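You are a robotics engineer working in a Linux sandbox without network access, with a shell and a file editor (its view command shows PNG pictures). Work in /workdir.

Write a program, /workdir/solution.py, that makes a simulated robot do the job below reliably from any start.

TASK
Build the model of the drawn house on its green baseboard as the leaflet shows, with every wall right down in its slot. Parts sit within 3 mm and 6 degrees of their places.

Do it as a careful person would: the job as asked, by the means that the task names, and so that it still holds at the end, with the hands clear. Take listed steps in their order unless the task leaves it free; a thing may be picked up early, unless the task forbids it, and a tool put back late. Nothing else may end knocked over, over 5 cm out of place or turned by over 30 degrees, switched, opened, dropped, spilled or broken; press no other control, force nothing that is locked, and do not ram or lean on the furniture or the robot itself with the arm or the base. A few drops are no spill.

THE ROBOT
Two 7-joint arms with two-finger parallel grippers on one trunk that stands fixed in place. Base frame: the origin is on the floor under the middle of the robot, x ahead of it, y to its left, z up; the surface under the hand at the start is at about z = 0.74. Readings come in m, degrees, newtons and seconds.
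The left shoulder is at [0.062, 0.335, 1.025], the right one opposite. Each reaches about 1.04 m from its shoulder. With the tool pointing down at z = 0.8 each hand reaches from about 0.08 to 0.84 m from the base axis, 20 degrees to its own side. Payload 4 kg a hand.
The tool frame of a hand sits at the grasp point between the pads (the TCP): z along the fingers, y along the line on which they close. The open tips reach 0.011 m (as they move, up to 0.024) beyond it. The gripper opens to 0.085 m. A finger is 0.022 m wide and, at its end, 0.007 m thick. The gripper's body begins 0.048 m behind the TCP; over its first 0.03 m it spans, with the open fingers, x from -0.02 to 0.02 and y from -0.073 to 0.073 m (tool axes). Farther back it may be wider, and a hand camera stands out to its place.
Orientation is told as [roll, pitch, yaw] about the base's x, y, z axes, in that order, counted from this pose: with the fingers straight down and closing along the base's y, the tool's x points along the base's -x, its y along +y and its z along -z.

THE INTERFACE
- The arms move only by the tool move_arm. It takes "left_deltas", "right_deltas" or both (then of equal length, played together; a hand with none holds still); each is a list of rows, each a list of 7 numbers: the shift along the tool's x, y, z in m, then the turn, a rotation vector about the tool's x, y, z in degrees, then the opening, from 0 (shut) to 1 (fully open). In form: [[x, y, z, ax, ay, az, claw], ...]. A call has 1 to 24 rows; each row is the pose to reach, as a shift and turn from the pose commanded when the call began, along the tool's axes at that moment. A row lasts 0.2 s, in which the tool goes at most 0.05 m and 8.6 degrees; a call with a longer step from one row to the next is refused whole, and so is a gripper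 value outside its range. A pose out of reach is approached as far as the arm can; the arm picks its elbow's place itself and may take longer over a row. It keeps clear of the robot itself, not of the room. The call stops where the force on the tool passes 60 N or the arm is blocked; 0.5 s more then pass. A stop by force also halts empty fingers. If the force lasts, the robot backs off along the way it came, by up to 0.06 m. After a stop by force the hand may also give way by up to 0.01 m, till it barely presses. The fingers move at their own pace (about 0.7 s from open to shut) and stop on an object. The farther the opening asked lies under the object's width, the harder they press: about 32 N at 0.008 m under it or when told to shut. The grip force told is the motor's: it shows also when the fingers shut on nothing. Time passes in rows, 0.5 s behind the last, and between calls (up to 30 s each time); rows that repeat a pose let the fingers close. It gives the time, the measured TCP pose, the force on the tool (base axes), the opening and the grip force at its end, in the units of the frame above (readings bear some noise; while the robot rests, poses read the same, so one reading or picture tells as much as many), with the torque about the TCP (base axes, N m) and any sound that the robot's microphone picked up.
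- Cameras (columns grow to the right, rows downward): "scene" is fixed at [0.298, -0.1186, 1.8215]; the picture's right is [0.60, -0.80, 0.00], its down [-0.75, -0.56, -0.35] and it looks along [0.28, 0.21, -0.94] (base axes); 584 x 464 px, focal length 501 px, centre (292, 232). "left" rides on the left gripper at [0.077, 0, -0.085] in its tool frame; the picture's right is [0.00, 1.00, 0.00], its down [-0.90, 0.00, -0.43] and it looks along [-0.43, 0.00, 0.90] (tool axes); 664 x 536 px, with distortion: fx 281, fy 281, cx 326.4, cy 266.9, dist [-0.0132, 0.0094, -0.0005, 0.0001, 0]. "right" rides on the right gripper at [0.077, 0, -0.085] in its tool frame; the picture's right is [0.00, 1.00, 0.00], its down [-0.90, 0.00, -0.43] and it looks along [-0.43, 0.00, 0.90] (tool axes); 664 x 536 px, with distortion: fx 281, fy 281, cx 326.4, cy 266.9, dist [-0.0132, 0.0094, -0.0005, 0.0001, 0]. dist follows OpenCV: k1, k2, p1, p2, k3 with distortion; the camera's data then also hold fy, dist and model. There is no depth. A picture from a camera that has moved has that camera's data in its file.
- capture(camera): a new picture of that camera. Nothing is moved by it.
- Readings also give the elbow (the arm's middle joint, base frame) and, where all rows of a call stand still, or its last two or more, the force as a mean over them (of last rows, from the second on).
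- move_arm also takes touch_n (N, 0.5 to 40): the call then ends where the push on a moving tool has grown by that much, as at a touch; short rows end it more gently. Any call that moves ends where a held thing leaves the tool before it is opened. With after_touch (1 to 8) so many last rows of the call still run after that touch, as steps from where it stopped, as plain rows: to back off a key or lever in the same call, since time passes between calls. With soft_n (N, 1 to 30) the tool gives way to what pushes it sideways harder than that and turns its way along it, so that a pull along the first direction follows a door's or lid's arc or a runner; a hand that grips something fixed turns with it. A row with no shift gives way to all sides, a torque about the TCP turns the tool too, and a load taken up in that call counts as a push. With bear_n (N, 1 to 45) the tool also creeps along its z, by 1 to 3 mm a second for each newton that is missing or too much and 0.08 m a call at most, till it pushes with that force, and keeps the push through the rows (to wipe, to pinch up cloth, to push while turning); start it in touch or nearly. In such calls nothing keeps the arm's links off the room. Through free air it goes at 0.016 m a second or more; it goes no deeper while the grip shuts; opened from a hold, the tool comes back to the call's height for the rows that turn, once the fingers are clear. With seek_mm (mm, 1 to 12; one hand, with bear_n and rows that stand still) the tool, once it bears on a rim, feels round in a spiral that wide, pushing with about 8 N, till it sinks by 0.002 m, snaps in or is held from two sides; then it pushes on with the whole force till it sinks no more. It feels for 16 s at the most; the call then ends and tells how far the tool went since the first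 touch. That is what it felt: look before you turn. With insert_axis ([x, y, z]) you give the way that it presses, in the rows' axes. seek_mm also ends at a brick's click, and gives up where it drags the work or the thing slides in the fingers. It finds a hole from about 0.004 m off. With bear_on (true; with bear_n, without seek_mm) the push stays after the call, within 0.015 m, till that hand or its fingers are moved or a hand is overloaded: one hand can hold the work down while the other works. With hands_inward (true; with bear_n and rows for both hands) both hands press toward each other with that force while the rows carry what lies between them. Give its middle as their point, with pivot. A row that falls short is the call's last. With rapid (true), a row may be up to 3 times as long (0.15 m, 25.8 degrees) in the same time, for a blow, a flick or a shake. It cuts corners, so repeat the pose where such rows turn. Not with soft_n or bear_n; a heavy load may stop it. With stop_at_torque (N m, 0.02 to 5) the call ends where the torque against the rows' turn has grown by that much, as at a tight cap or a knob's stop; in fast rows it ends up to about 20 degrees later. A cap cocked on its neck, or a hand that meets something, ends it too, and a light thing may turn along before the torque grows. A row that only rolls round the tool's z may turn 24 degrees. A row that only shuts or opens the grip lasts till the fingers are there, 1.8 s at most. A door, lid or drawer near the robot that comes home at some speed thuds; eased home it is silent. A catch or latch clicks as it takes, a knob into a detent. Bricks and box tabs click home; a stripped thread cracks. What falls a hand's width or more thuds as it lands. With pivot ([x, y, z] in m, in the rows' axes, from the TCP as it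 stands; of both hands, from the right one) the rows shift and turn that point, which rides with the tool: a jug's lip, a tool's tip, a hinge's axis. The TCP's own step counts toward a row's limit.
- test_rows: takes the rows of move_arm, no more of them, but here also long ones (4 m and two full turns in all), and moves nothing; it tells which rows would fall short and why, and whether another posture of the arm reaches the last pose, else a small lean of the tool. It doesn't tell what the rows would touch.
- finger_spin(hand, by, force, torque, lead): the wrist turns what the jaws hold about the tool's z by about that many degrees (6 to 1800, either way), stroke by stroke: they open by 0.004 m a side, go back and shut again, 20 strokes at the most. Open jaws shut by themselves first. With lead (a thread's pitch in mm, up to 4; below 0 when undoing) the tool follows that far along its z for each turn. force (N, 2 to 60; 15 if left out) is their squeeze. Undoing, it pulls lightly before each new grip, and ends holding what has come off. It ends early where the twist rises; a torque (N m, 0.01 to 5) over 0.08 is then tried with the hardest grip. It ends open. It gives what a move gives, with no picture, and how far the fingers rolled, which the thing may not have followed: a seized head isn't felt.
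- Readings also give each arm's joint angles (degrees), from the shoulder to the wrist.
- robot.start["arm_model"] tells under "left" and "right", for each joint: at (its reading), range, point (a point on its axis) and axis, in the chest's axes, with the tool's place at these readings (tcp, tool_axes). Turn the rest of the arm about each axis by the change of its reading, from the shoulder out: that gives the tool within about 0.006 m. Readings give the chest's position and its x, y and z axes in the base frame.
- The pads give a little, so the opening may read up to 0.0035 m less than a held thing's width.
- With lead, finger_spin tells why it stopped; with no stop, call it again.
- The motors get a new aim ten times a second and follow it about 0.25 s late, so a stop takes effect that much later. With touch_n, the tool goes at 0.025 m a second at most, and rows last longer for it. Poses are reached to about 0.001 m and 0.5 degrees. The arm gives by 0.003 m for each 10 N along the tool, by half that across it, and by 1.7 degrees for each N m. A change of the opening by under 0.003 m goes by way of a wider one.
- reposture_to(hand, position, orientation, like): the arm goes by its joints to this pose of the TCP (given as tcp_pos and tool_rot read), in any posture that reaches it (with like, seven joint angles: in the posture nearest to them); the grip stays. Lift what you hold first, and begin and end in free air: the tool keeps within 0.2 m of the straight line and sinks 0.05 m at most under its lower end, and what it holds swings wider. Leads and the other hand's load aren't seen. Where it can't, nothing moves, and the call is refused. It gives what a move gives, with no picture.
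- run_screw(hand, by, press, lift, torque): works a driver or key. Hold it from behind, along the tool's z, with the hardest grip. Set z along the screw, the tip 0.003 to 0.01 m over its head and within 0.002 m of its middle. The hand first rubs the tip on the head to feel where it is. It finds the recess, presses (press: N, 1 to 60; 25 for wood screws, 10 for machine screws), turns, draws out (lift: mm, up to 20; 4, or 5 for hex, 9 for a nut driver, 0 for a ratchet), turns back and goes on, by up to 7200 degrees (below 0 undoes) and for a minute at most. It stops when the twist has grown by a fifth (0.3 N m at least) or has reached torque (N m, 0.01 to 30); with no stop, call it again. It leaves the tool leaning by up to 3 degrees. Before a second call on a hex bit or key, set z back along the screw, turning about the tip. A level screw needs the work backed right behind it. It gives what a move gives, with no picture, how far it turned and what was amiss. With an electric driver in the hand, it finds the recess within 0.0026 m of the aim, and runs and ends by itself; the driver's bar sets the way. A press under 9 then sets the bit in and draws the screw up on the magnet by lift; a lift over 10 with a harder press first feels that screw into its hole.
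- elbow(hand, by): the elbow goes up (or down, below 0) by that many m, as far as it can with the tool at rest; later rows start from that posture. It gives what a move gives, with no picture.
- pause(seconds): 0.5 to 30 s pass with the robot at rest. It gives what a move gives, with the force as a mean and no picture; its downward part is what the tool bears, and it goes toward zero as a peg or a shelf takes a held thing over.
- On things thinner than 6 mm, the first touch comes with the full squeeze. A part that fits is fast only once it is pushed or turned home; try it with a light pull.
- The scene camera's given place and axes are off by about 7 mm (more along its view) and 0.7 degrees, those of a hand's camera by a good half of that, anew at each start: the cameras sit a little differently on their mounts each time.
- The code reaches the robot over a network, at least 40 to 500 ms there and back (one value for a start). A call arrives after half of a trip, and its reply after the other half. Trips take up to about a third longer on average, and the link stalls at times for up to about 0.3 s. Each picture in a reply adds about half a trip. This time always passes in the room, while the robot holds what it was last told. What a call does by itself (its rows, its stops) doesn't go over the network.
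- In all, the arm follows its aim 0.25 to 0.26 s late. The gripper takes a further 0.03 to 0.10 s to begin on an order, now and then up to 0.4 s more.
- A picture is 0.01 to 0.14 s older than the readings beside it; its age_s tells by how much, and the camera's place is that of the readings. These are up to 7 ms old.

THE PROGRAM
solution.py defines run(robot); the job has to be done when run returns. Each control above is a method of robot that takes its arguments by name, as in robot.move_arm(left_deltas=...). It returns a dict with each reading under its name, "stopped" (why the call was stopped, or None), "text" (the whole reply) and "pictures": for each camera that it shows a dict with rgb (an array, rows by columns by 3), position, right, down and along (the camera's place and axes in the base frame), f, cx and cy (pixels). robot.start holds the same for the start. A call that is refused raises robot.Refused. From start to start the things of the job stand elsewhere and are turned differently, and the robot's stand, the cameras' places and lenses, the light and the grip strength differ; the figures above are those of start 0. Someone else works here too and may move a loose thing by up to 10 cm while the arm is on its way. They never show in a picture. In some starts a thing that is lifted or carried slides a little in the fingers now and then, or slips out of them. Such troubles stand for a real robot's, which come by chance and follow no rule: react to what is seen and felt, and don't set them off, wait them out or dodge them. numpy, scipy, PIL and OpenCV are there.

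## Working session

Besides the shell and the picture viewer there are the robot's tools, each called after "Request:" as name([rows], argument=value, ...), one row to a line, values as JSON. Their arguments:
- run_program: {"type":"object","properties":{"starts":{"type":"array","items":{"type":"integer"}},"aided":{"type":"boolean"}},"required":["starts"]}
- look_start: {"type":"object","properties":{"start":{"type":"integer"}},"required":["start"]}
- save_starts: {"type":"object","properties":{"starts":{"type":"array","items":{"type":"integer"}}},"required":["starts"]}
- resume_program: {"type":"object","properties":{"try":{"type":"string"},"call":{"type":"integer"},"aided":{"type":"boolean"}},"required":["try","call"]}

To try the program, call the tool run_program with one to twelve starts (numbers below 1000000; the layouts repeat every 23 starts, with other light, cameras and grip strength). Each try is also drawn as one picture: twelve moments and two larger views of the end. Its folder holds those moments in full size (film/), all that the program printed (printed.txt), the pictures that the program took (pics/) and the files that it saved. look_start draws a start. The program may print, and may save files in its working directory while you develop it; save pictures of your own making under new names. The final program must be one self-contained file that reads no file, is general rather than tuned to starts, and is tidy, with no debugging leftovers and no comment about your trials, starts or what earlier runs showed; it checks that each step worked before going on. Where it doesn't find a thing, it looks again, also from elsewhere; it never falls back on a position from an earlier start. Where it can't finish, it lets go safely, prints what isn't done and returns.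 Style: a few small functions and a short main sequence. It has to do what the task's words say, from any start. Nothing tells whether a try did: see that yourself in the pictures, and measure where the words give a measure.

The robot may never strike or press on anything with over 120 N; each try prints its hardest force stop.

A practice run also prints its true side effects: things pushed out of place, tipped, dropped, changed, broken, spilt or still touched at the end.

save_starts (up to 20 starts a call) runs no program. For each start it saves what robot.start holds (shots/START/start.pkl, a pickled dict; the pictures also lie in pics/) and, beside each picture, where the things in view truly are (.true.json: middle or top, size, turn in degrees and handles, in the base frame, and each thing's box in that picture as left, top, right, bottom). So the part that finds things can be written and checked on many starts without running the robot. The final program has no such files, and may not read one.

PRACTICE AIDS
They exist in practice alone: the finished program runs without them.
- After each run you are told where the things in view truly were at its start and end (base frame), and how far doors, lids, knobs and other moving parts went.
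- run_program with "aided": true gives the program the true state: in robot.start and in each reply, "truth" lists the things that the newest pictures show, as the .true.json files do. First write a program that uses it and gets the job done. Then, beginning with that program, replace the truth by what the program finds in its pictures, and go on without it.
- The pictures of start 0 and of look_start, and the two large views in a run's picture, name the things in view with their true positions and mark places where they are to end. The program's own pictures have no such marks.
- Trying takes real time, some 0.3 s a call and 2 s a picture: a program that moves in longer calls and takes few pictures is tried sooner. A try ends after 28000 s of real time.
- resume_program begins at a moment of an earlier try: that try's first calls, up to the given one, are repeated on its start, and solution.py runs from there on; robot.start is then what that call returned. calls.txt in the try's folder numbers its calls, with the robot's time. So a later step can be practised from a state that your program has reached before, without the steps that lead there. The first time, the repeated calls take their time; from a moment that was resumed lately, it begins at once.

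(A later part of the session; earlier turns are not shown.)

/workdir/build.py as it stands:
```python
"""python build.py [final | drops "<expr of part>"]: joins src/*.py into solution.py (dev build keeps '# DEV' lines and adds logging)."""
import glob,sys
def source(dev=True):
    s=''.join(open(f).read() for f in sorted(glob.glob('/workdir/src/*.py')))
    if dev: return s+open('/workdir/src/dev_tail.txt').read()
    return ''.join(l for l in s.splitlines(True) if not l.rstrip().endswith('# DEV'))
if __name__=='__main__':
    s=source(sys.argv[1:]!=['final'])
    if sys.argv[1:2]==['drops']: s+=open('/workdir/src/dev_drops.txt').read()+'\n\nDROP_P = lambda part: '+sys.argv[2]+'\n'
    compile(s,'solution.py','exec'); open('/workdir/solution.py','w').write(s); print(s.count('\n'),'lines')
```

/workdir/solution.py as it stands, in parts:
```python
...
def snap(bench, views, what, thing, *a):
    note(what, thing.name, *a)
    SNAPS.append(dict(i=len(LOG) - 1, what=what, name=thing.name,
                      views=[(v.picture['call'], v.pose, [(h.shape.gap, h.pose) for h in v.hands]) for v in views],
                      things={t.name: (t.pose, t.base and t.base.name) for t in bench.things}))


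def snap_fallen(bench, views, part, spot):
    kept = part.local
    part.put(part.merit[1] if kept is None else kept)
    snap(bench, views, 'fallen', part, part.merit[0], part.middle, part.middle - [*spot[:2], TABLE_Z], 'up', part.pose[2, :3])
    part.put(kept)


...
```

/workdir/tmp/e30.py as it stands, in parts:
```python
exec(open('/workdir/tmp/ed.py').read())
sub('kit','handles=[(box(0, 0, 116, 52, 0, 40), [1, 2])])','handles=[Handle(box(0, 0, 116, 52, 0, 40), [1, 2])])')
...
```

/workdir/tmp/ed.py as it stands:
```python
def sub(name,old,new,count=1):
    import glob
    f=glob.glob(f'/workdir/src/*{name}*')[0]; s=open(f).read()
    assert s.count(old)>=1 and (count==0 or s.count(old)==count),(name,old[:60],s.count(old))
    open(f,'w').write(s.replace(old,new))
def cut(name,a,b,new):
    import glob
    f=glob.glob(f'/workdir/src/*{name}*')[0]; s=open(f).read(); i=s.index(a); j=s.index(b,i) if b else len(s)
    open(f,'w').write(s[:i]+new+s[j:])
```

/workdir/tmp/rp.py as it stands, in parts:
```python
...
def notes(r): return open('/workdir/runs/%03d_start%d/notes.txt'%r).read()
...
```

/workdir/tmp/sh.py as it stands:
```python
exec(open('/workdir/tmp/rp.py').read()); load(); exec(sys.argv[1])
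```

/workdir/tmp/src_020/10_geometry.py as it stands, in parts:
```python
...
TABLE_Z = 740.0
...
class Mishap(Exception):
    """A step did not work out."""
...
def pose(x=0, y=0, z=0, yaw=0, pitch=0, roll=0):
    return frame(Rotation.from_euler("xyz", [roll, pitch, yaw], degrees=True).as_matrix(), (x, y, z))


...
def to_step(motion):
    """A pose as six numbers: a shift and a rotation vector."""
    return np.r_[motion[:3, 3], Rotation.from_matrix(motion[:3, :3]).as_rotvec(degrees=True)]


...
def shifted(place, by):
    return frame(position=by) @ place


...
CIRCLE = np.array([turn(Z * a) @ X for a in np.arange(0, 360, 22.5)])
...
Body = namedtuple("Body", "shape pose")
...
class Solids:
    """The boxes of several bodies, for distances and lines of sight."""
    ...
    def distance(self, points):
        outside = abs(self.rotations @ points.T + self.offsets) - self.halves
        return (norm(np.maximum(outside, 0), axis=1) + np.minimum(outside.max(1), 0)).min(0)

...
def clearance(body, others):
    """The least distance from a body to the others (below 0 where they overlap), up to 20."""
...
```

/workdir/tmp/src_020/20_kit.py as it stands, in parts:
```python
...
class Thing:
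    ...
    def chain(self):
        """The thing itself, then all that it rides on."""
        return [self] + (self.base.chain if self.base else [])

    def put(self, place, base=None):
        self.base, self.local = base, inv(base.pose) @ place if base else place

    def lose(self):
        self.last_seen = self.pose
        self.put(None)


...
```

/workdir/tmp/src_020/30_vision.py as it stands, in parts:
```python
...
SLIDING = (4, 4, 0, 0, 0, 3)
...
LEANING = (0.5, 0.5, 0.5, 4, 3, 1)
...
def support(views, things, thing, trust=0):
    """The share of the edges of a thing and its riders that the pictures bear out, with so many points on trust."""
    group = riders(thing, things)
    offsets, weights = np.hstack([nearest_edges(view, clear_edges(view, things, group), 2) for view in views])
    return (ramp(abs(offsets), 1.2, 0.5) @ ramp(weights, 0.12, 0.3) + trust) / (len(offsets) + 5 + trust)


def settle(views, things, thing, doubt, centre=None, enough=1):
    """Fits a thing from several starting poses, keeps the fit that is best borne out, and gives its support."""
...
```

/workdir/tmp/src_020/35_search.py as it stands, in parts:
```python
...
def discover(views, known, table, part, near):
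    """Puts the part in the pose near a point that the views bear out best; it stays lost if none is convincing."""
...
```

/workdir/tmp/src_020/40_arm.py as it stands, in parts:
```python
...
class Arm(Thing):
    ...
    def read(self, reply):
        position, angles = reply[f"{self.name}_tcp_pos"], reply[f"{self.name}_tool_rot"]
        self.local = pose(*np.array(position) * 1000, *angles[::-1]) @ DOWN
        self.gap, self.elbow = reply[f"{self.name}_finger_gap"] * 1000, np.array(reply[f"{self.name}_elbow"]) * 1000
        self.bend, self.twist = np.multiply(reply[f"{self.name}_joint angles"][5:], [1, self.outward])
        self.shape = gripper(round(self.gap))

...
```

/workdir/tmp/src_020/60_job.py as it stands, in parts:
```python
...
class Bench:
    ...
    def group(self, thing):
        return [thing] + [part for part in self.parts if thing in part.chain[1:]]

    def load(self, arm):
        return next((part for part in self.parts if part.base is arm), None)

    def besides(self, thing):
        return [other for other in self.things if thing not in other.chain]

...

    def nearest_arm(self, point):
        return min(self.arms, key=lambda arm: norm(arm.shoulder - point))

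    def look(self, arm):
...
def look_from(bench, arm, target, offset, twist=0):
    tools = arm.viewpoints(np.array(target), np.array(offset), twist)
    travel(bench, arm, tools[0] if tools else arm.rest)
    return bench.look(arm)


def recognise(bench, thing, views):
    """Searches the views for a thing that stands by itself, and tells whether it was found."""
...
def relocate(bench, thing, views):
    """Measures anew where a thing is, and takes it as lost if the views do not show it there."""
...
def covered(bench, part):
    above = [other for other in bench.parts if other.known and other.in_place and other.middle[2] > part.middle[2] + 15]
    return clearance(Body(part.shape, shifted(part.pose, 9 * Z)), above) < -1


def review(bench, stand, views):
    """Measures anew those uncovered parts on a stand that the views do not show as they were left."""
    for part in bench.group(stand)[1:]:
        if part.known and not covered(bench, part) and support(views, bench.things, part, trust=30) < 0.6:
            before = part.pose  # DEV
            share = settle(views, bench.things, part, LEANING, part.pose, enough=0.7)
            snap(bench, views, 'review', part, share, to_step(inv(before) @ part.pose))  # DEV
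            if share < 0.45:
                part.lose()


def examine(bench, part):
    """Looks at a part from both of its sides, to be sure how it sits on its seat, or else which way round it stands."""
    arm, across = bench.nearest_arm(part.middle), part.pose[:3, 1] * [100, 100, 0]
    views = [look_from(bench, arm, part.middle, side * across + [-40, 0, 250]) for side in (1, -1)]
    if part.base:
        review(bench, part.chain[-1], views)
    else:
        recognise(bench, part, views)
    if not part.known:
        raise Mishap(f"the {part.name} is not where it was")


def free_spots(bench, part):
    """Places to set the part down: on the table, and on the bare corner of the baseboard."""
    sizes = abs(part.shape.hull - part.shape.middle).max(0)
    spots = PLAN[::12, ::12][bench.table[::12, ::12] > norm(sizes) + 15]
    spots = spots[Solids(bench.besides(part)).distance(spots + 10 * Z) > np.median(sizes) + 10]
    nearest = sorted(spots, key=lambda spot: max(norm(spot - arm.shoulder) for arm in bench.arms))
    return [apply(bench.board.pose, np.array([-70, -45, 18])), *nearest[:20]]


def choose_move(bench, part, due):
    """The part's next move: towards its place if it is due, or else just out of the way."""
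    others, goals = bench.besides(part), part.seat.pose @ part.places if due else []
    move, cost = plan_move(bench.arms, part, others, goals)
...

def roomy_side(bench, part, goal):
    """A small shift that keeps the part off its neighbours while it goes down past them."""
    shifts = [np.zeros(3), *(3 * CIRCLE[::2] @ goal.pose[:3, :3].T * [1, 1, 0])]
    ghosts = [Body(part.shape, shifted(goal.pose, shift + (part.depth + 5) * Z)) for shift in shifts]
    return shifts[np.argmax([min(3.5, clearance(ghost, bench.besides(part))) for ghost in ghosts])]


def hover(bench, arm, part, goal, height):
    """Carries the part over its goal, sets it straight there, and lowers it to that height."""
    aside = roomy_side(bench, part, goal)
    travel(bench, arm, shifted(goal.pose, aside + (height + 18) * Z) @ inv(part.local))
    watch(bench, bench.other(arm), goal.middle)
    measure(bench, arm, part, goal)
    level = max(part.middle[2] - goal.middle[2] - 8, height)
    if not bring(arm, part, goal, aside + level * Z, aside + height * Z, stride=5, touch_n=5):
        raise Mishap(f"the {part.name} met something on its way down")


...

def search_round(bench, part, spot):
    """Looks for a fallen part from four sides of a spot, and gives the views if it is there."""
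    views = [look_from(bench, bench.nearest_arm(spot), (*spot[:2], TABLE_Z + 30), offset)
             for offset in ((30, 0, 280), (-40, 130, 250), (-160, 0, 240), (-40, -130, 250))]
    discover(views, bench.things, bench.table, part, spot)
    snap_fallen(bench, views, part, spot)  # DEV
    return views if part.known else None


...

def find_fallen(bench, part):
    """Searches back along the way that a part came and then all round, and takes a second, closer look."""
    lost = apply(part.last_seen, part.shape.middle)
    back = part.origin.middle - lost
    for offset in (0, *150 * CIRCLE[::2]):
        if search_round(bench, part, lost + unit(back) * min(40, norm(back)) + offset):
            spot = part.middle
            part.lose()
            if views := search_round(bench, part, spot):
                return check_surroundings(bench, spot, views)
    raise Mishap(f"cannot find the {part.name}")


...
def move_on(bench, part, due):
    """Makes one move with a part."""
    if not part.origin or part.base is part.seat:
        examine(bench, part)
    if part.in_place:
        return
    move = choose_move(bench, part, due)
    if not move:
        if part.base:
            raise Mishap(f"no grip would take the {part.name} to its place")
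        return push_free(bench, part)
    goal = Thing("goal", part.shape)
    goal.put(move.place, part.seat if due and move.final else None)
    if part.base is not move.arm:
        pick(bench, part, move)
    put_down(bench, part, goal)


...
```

```bash
cd /workdir && grep -l "review tall" runs/020_*/notes.txt; python tmp/sh.py "show([((20,111),320,'tall glazed wall'),((20,102),310,'tall glazed wall'),((20,104),296,'tall glazed wall')],half=90)"
```

```text
runs/020_start102/notes.txt
runs/020_start104/notes.txt
runs/020_start108/notes.txt
runs/020_start111/notes.txt
runs/020_start99/notes.txt
```

View /workdir/tmp/a.png

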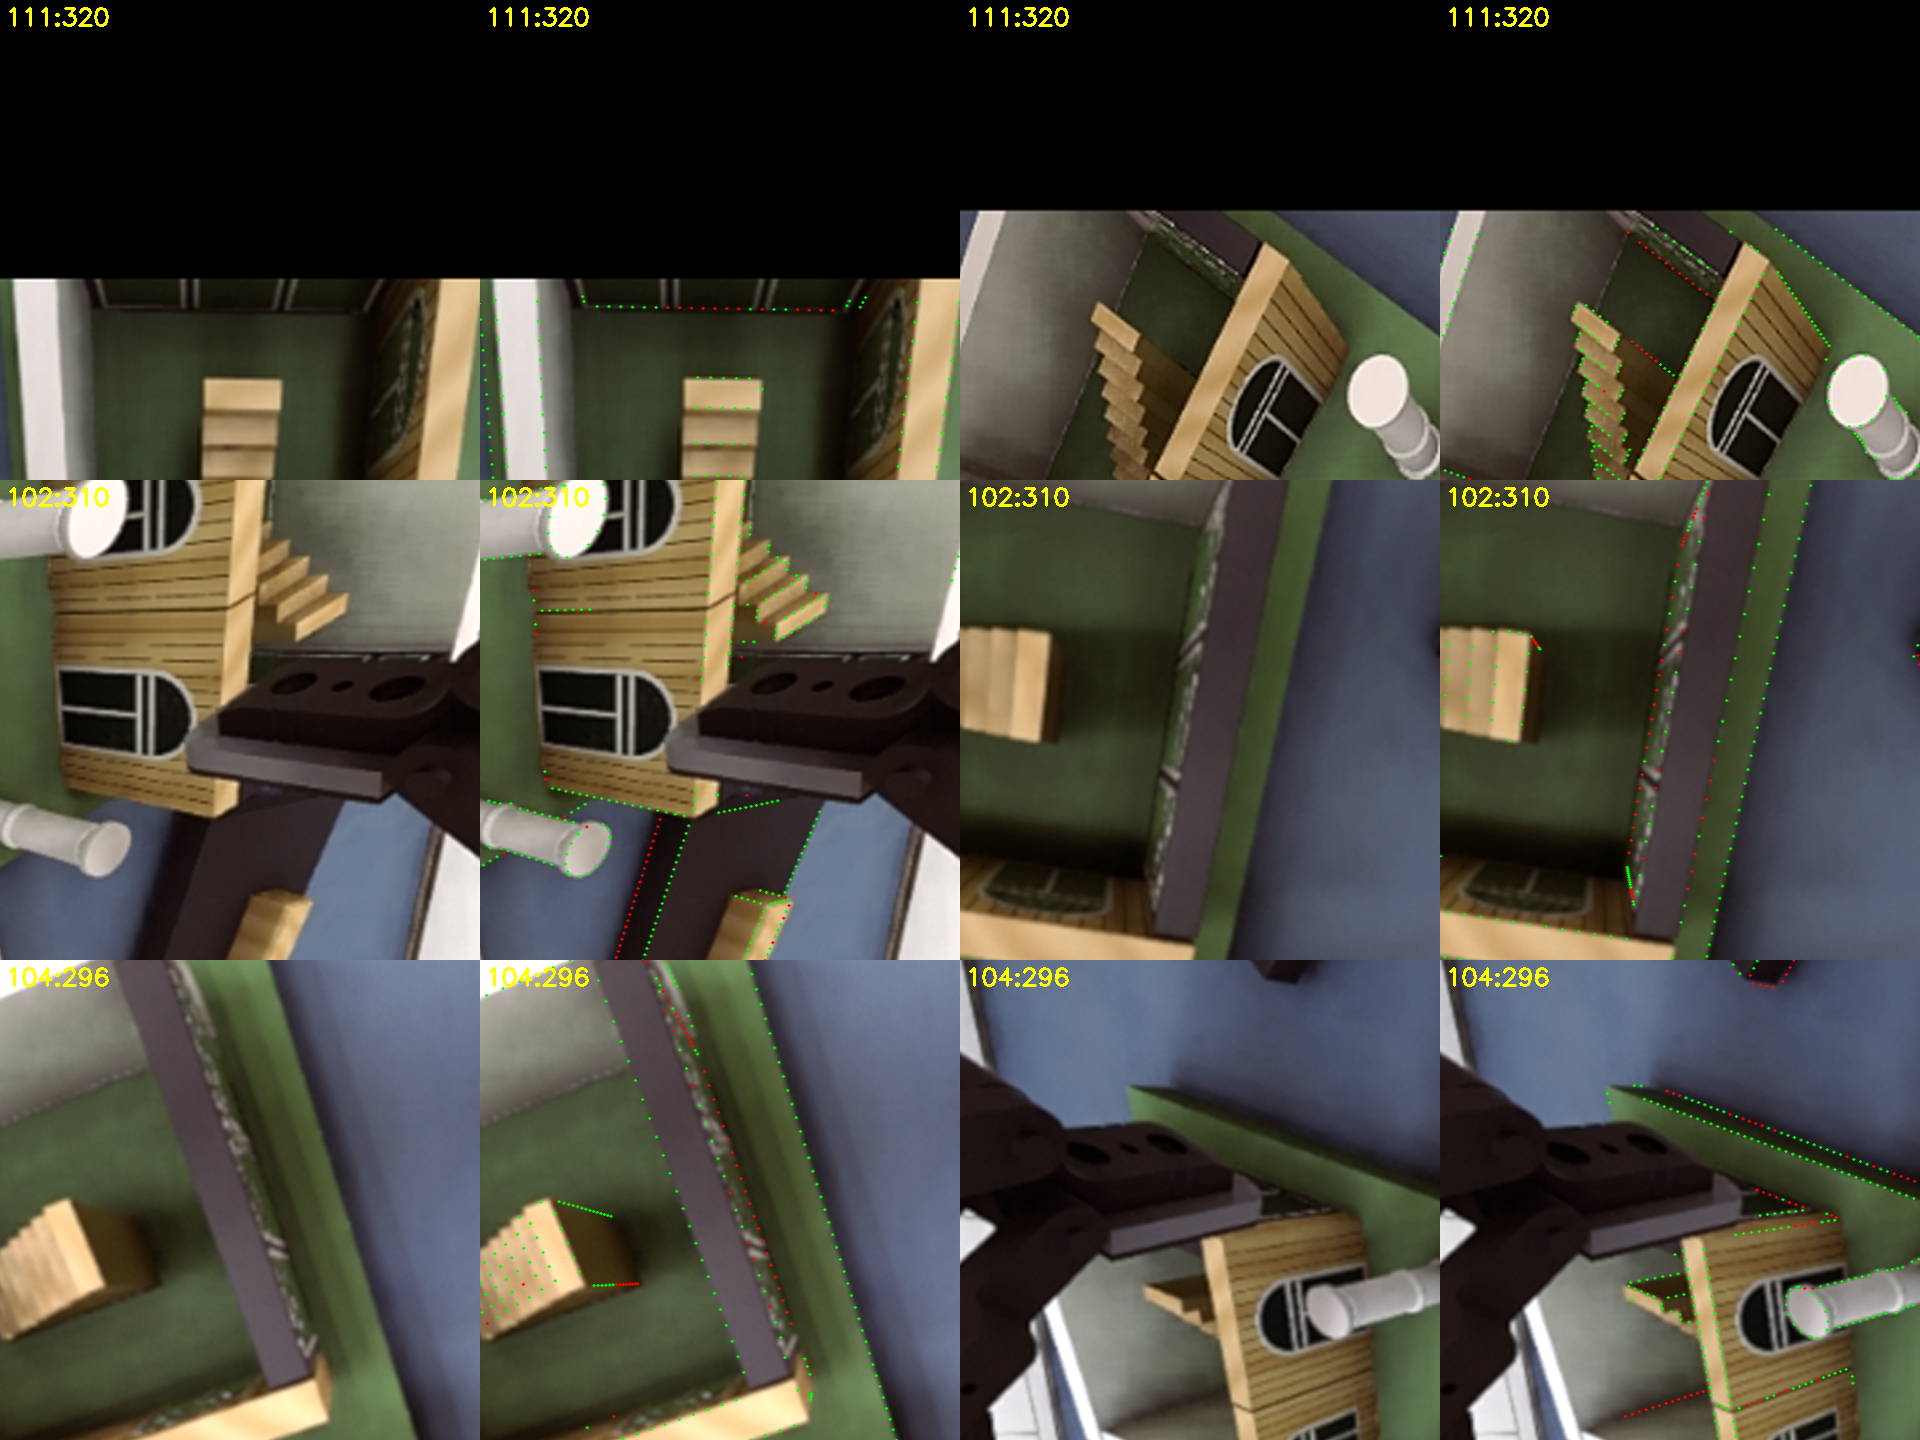

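```bash
cd /workdir && cat > tmp/e31.py <<'EOF'
exec(open('/workdir/tmp/ed.py').read())
cut('job','def review(','def free_spots(','''def examine(bench, part):
    """Looks at a part from both of its sides, to be sure how it sits on its base, or else which way round it stands."""
    arm, across = bench.free_arm(part.middle), part.pose[:3, 1] * [100, 100, 0]
    views = [look_from(bench, arm, part.middle, side * across + [-40, 0, 250]) for side in (1, -1)]
    if not part.base:
        recognise(bench, part, views)
        return
    relocate(bench, part.chain[-1], views)
    before = part.pose  # DEV
    share = settle(views, bench.things, part, LEANING, part.pose, enough=0.8)
    snap(bench, views, 'examine', part, share, to_step(inv(before) @ part.pose))  # DEV
    if share < 0.45:
        part.lose()


def review(bench, stand, views):
    """Examines those uncovered parts on a stand that the views do not show as they were left."""
    parts = [part for part in bench.group(stand)[1:] if not covered(bench, part)]
    for part in [part for part in parts if support(views, bench.things, part, trust=30) < 0.6]:
        if part.known:
            examine(bench, part)


''')
sub('job','''    def nearest_arm(self, point):
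        return min(self.arms, key=lambda arm: norm(arm.shoulder - point))
''','''    def free_arm(self, near):
        return min(self.arms, key=lambda arm: (bool(self.load(arm)), norm(arm.shoulder - near)))
''')
sub('job','bench.nearest_arm(spot)','bench.free_arm(spot)')
sub('job','''    if part.in_place:
        return
    move =''','''    if not part.known:
        raise Mishap(f"the {part.name} is not where it was")
    if part.in_place:
        bench.under_way = None
        return
    move =''')
cut('job','def roomy_side(','def hover(','''def roomy_side(bench, arm, part, goal):
    """A small shift that keeps the part and the fingers off the neighbours while they go down past them."""
    def room(shift):
        place = shifted(goal.pose, shift + (part.depth + 5) * Z)
        ghosts = Body(part.shape, place), Body(arm.shape, place @ inv(part.local))
        return min(3.5, *(clearance(ghost, bench.besides(part)) for ghost in ghosts))

    return max([np.zeros(3), *(3 * CIRCLE @ goal.pose[:3, :3].T * [1, 1, 0])], key=room)


''')
sub('job','aside = roomy_side(bench, part, goal)','aside = roomy_side(bench, arm, part, goal)')
sub('dev_drops','roomy_side(bench, part, goal)','roomy_side(bench, arm, part, goal)')
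cut('job','def search_round(','def find_fallen(','''def spot_fallen(bench, part, views, spot):
    """Searches the views for a lost part, and notes it as seated if it turns out to be in its place."""
    discover(views, bench.things, bench.table, part, spot)
    snap_fallen(bench, views, part, spot)  # DEV
    if part.known and part.seat.known:
        part.put(part.pose, part.seat)
        if not part.in_place:
            part.put(part.pose)


def search_round(bench, part, spot):
    """Looks for a fallen part from four sides of a spot, and gives the views if it is there."""
    views = [look_from(bench, bench.free_arm(spot), (*spot[:2], TABLE_Z + 30), offset)
             for offset in ((30, 0, 280), (-40, 130, 250), (-160, 0, 240), (-40, -130, 250))]
    spot_fallen(bench, part, views, spot)
    return views if part.known else None


def check_surroundings(bench, spot, views):
    """Measures what a falling part may have hit round a spot, and looks for what it has knocked over."""
    standing = bench.things
    for stand in bench.stands:
        if Solids([stand]).distance(spot[None]) < 120:
            settle(views, bench.things, stand, SLIDING, enough=0.75)
            review(bench, stand, views)
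    for part in standing:
        if part.local is None:
            spot_fallen(bench, part, views, part.last_seen[:3, 3])


''')
EOF
python tmp/e31.py && python build.py && sed -n 95,125p runs/020_start102/notes.txt | cut -c1-200; grep -n -A14 "477 plan" runs/020_start102/notes.txt | cut -c1-200;  grep -n -A16 "494 plan" runs/020_start111/notes.txt | cut -c1-200; grep -n -A16 "171 plan" runs/020_start104/notes.txt | cut -c1-200; grep -n -A18 "257 plan" runs/020_start108/notes.txt | cut -c1-200
```

```text
1638 lines
 187 at grip [-1.34 0.66 0.26 -0.13 0.11 0.22] 8.20
 192 relocate baseboard 0.93 [722.11 -63.63 740.00 -0.00 -0.00 -93.26]
 192 measure wing end wall 0.91 [-0.95 -0.24 81.70 0.37 -0.11 0.22] slip [0.75 0.21 0.58 0.22 -0.09 0.37] gap 8.20
 195 relocate baseboard 0.92 [722.20 -63.60 740.00 -0.00 -0.00 -93.26]
 195 measure wing end wall 0.89 [0.18 0.87 13.55 -0.07 0.52 0.40] slip [-0.02 -0.08 0.01 -0.09 0.23 0.17] gap 8.20
 196    >> 469.80 stopped in row 15 (left hand): touch [-0.70 0.30 -1.30]
 196 down [0.55 0.25 4.57 0.03 -0.26 0.07]
 199 relocate baseboard 0.93 [722.33 -63.58 740.00 -0.00 -0.00 -93.29]
 199 measure wing end wall 0.91 [0.13 -0.51 13.77 -0.09 -0.14 0.10] slip [-0.20 -0.02 0.30 -0.03 0.15 -0.05] gap 8.20
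 200 down [-0.07 0.06 0.14 0.10 0.39 0.07]
 205 relocate baseboard 0.92 [722.24 -63.63 740.00 -0.00 -0.00 -93.27]
 205 relocate wing end wall 0.94 [-105.77 34.03 10.98 0.04 -0.17 89.95]
 205 placed wing end wall [0.03 -0.23 -0.02 -0.08 -0.13 -0.05]
 205 plan wing window wall left w 8 final True cost 2.95 lean 30.00 [737.10 -13.90 751.00 -0.00 -0.00 -93.27]
 207 relocate wall rack 0.97 [698.03 241.08 740.00 -0.00 -0.00 -97.14]
 207 relocate wing window wall 0.96 [-61.15 -125.04 6.98 -0.07 0.12 -0.03]
 210 at grip [-0.71 -0.26 -1.56 -0.15 0.28 0.23] 8.00
 215 relocate baseboard 0.94 [722.38 -63.44 740.00 -0.00 -0.00 -93.27]
 215 measure wing window wall 0.91 [-1.84 -3.39 80.27 -0.30 -0.17 -0.13] slip [0.26 -0.21 -1.85 -0.00 -0.40 -0.18] gap 8.00
 218 relocate baseboard 0.83 [722.38 -63.46 740.00 -0.00 -0.00 -93.29]
 218 measure wing window wall 0.96 [-2.05 -1.43 13.67 0.02 0.07 -0.12] slip [0.19 -0.05 0.15 -0.04 -0.03 0.01] gap 8.00
 219 down [0.18 0.21 -0.22 0.31 -0.23 -0.18]
 224 relocate baseboard 0.92 [722.61 -63.63 740.00 -0.00 -0.00 -93.36]
 224 relocate wing window wall 0.97 [-50.58 12.26 11.05 0.13 0.01 -0.00]
 224 placed wing window wall [-0.08 0.26 0.05 0.13 0.01 -0.00]
 224 plan wing back wall left w 8 final False cost 11.00 lean 7.50 [681.79 8.89 758.00 0.00 0.00 90.00]
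 226 relocate wall rack 0.94 [698.04 240.86 740.00 -0.00 -0.00 -97.18]
 226 relocate wing back wall 0.95 [-60.91 25.00 6.99 -0.00 0.01 -0.09]
 229 at grip [0.16 -0.07 -0.25 0.21 -0.41 -0.08] 7.90
 236 measure wing back wall 0.84 [0.41 -0.36 75.04 0.18 0.49 -0.02] slip [-0.49 -0.04 -0.82 -0.02 0.50 -0.15] gap 7.90
 239 measure wing back wall 0.88 [-0.36 -0.25 7.55 -0.42 -0.12 0.00] slip [0.03 -0.18 0.48 -0.20 -0.32 0.05] gap 7.90
252: 477 plan long upper wall right w 8 final True cost 5.41 lean 37.50 [784.19 -128.75 816.92 -0.15 0.02 -93.06]
253- 481 relocate long upper wall 0.95 [576.54 -55.34 740.00 0.00 0.00 120.02]
254- 484 at grip [0.32 0.13 -0.56 -0.07 -0.00 0.17] 7.90
255- 490 relocate baseboard 0.80 [722.56 -63.39 740.00 -0.00 -0.00 -92.98]
256- 490 measure long upper wall 0.83 [-0.60 5.63 76.53 1.34 0.11 -0.53] slip [-1.16 -0.43 0.28 0.03 0.27 0.29] gap 7.90
257- 493 relocate baseboard 0.73 [722.29 -63.30 740.00 -0.00 -0.00 -92.97]
258- 493 measure long upper wall 0.77 [0.34 2.77 14.06 0.11 0.06 -0.62] slip [0.30 0.58 0.20 0.32 -0.26 -0.20] gap 7.90
259- 494    >> 1157.60 stopped in row 17 (right hand): touch [-0.80 -0.40 0.60]
260- 494 down [-0.51 0.83 6.73 0.46 0.19 -0.05]
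261- 497 relocate baseboard 0.76 [722.36 -63.15 740.00 -0.00 -0.00 -92.95]
262- 497 measure long upper wall 0.78 [0.36 -0.02 11.82 -0.12 -0.14 -0.12] slip [0.19 0.24 -0.70 -0.07 0.01 -0.14] gap 7.90
263- 498 down [0.31 -0.39 0.19 -0.01 0.00 -0.21]
264- 503 relocate baseboard 0.83 [722.23 -63.24 740.00 -0.00 -0.00 -93.12]
265- 503 relocate long upper wall 0.90 [-0.18 61.81 10.14 -0.10 0.16 0.40]
266- 503 placed long upper wall [-0.18 -0.19 0.14 -0.10 0.16 0.40]
259: 494 plan wing storey left w 52 final True cost 6.98 lean 37.50 [727.57 150.68 823.44 0.19 -0.09 -82.29]
260- 497 relocate wing storey 0.96 [558.27 -336.62 740.00 -0.00 -0.00 -100.35]
261- 500 at grip [1.40 -1.12 0.07 0.09 -0.30 0.28] 51.90
262- 505 relocate baseboard 0.85 [698.67 97.52 740.00 0.00 0.00 -82.58]
263- 505 measure wing storey 0.94 [-4.91 -1.81 65.66 -0.26 -0.68 0.63] slip [-0.65 -0.11 -0.84 -0.04 -0.38 0.56] gap 51.90
264- 508 relocate baseboard 0.73 [698.38 97.45 740.00 0.00 0.00 -82.58]
265- 508 measure wing storey 0.95 [-3.04 2.10 22.93 -0.03 0.00 0.12] slip [0.24 0.14 -0.29 0.04 -0.03 -0.01] gap 51.90
266- 509    >> 1124.50 stopped in row 14 (left hand): touch [-0.70 -0.90 -0.20]
267- 509 down [0.65 0.78 15.68 -0.02 0.04 0.17]
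268- 512 relocate baseboard 0.78 [698.55 97.65 740.00 0.00 0.00 -82.60]
269- 512 measure wing storey 0.96 [0.17 0.57 21.32 0.39 0.48 -0.43] slip [-0.23 0.06 0.15 0.07 0.20 -0.07] gap 51.90
270- 514 down [0.05 -0.34 0.17 -0.11 -0.26 0.11]
271- 519 relocate baseboard 0.86 [698.40 97.60 740.00 0.00 0.00 -82.48]
272- 519 relocate wing storey 0.96 [6.42 8.79 17.02 -0.13 -0.21 -0.06]
273- 519 placed wing storey [-0.33 -0.21 0.02 -0.13 -0.21 -0.06]
274- 523 recognise wing roof [0.74 0.74 0.71 0.70 0.47 0.47] [644.80 -284.37 740.00 0.00 0.00 90.14]
275- 523 plan wing roof left w 16 final True cost 5.57 lean 37.50 [727.01 151.04 856.45 -0.17 0.07 97.74]
83: 171 plan long plain wall left w 8 final True cost 2.34 lean 30.00 [792.59 64.06 751.00 0.00 0.00 -76.16]
84- 174 relocate wall rack 0.90 [661.08 408.15 740.00 -0.00 -0.00 -92.55]
85- 174 relocate long plain wall 0.96 [-61.55 -25.00 7.65 -0.03 0.01 -0.08]
86- 177 at grip [0.89 -0.22 -0.57 -0.24 -0.11 -0.01] 8.00
87- 182 relocate baseboard 0.88 [715.59 109.11 740.00 0.00 0.00 -76.12]
88- 182 measure long plain wall 0.90 [1.75 -0.55 80.42 -0.03 0.16 -0.52] slip [1.56 -0.09 -0.39 0.01 0.12 -0.29] gap 8.00
89- 185 relocate baseboard 0.78 [715.78 109.30 740.00 0.00 0.00 -76.12]
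90- 185 measure long plain wall 0.90 [-0.19 5.92 16.13 -0.00 0.48 -0.08] slip [-0.59 -0.15 0.25 0.02 0.30 -0.07] gap 8.00
91- 186    >> 427.50 stopped in row 19 (left hand): touch [0.80 0.50 1.10]
92- 186 down [1.63 -0.48 6.43 0.04 -0.79 -0.23]
93- 189 relocate baseboard 0.81 [715.73 109.23 740.00 0.00 0.00 -76.14]
94- 189 measure long plain wall 0.90 [-0.50 -0.60 12.72 -0.11 -0.08 0.35] slip [1.20 0.17 -0.29 0.11 -0.77 -0.01] gap 8.00
95- 190 down [0.53 0.57 0.53 0.14 -0.15 -0.03]
96- 195 relocate baseboard 0.80 [715.79 109.20 740.00 0.00 0.00 -76.15]
97- 195 relocate long plain wall 0.97 [62.16 64.17 11.04 0.04 -0.14 0.02]
98- 195 placed long plain wall [0.16 0.17 0.04 0.04 -0.14 0.02]
99- 195 plan wing end wall left w 8 final True cost 0.08 lean 0.00 [723.43 220.26 751.00 -0.00 -0.00 -166.15]
137: 257 plan left column right w 15 final True cost 0.09 lean 0.00 [648.02 -31.90 751.00 0.00 0.00 63.26]
138- 260 relocate column holder 0.78 [589.38 19.12 740.00 0.00 0.00 72.23]
139- 260 relocate left column 0.85 [-24.89 0.14 7.10 0.12 -0.14 0.00]
140- 263 at grip [0.21 0.61 0.33 0.21 -0.08 -0.07] 14.30
141- 268 relocate baseboard 0.88 [705.09 -16.20 740.00 -0.00 -0.00 -94.19]
142- 268 measure left column 0.64 [1.42 0.85 83.26 1.64 1.03 -0.05] slip [0.01 0.18 1.72 1.64 1.05 -0.00] gap 14.30
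143- 271 relocate baseboard 0.88 [704.94 -16.32 740.00 -0.00 -0.00 -94.19]
144- 271 measure left column 0.58 [-0.41 -0.03 14.97 0.08 0.17 -0.12] slip [-0.09 -0.13 0.43 0.25 0.20 -0.01] gap 14.30
145- 272 down [0.07 -0.75 2.25 0.13 0.09 -0.03]
146- 275 relocate baseboard 0.85 [704.91 -16.34 740.00 -0.00 -0.00 -94.16]
147- 275 measure left column 0.65 [0.73 -1.72 9.31 -3.14 -2.14 -0.13] slip [0.96 -1.85 -1.54 -3.23 -2.26 -0.01] gap 14.30
148- 276    >> 610.10 stopped in row 11 (right hand): touch [0.30 -0.30 1.20]
149- 276 down [0.71 -0.45 7.27 -0.25 0.02 0.24]
150- 277    >> 618.30 the right tool went since the first touch: [0.004, -0.0041, -0.0069] | stopped in row 2 (right hand): it sank and bears again, or is held from two sides; the commanded pose is no
151- 277 seek [-0.64 -5.89 0.06]
152- 282 relocate baseboard 0.88 [705.12 -18.93 740.00 -0.00 -0.00 -93.55]
153- 282 relocate left column 0.90 [19.76 -56.01 10.78 0.02 -0.09 157.49]
154- 282 placed left column [0.22 0.10 -0.22 -0.06 -0.03 -0.01]
155- 282 plan right column right w 15 final True cost 0.12 lean 0.00 [642.78 -119.26 751.00 0.00 0.00 63.95]
```

```bash
cd /workdir && cat > tmp/cz.py <<'EOF'
import re,glob,sys,numpy as np
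V=lambda s:np.array(s.split(),float)
for f in sorted(glob.glob(f'runs/{sys.argv[1]}/notes.txt')):
    cur=None
    for l in open(f):
        if ' plan ' in l: cur=sys.argv[2] in l and dict(slip=np.zeros(6),name=l[:32],n=0)
        if not cur: continue
        if 'at grip' in l: cur['g']=V(re.search(r'\[(.*?)\]',l)[1])
        if ' measure ' in l: cur['slip']+=V(re.search(r'slip \[(.*?)\]',l)[1]); cur['i']=l.split()[0]
        if ' down ' in l and 'MISHAP' not in l: print(f[5:18],cur['name'],cur['i'],'grip z',cur.get('g',[0]*3)[2],'slip',cur['slip'].round(1),'down',V(re.search(r'\[(.*?)\]',l)[1])[:3])
EOF
python tmp/cz.py "020_*" column; python tmp/sh.py "show([((20,108),271,'left column'),((20,100),266,'left column'),((20,111),264,'right column')],half=60)"
```

```text
020_start100/  252 plan left column right w 15 266 grip z 0.67 slip [-0.4  0.6  2.4 -1.6 -1.1 -0. ] down [0.09 0.18 1.58]
020_start100/  272 plan right column right w 1 286 grip z 0.71 slip [ 0.9 -0.8  2.5 -1.9 -0.2  0. ] down [0.27 0.05 1.7 ]
020_start101/  224 plan left column right w 15 238 grip z 0.33 slip [ 0.1  0.   1.8  1.3  0.9 -0. ] down [ 0.03 -0.32  1.64]
020_start101/  244 plan right column right w 1 258 grip z -1.16 slip [ 0.9 -1.3  0.6  1.6  1.2 -0. ] down [ 1.37 -1.53  1.52]
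020_start102/  266 plan left column right w 15 280 grip z -0.68 slip [-1.4  1.   1.4 -1.4 -1.9  0. ] down [-0.7   0.01  2.38]
020_start102/  266 plan left column right w 15 284 grip z -0.68 slip [-1.2  0.8  1.2 -1.6 -2.1  0. ] down [-0.72  0.28  2.05]
020_start102/  290 plan right column right w 1 304 grip z 1.22 slip [ 0.2  0.5  2.9 -0.2 -0.5  0. ] down [-0.42  0.36  1.7 ]
020_start104/  256 plan left column left w 15  270 grip z 0.19 slip [ 0.2  0.6  1.2 -0.  -0.1  0. ] down [0.67 0.18 1.1 ]
020_start104/  276 plan right column left w 15 290 grip z -0.01 slip [-0.4 -0.2  0.   0.7 -0.1 -0. ] down [-0.83 -0.57  0.12]
020_start108/  257 plan left column right w 15 271 grip z 0.33 slip [-0.1  0.   2.2  1.9  1.2 -0. ] down [ 0.07 -0.75  2.25]
020_start108/  257 plan left column right w 15 275 grip z 0.33 slip [ 0.9 -1.8  0.6 -1.3 -1.  -0. ] down [ 0.71 -0.45  7.27]
020_start108/  282 plan right column right w 1 296 grip z -0.55 slip [-0.6 -0.1  1.3  1.6  2.2 -0. ] down [ 0.39 -0.85  1.78]
020_start111/  230 plan left column left w 15  244 grip z -0.71 slip [-0.4  0.2 -0.5 -0.5  0.6  0. ] down [-0.49 -0.4   0.21]
020_start111/  250 plan right column left w 15 264 grip z -1.05 slip [-0.4 -1.2 -1.3 -1.8  0.7  0. ] down [0.29 0.23 4.6 ]
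020_start111/  250 plan right column left w 15 268 grip z -1.05 slip [-0.3 -0.6  0.  -2.2  1.   0. ] down [0.02 0.6  0.82]
020_start93/n  221 plan left column left w 15  235 grip z -0.19 slip [-0.1  0.7  0.6 -0.7  0.5  0. ] down [0.39 0.61 0.92]
020_start93/n  241 plan right column right w 1 255 grip z 0.66 slip [ 0.1  0.3  2.3 -0.8 -1.3  0. ] down [-1.44  0.98  1.37]
020_start99/n  262 plan left column left w 15  276 grip z -1.45 slip [-0.5 -0.3 -0.6  0.3 -0.4  0. ] down [-0.57 -0.76  0.55]
020_start99/n  282 plan right column left w 15 296 grip z 0.03 slip [ 0.6  0.2 -0.3 -0.3  0.   0. ] down [ 0.62 -0.02 -0.04]
```

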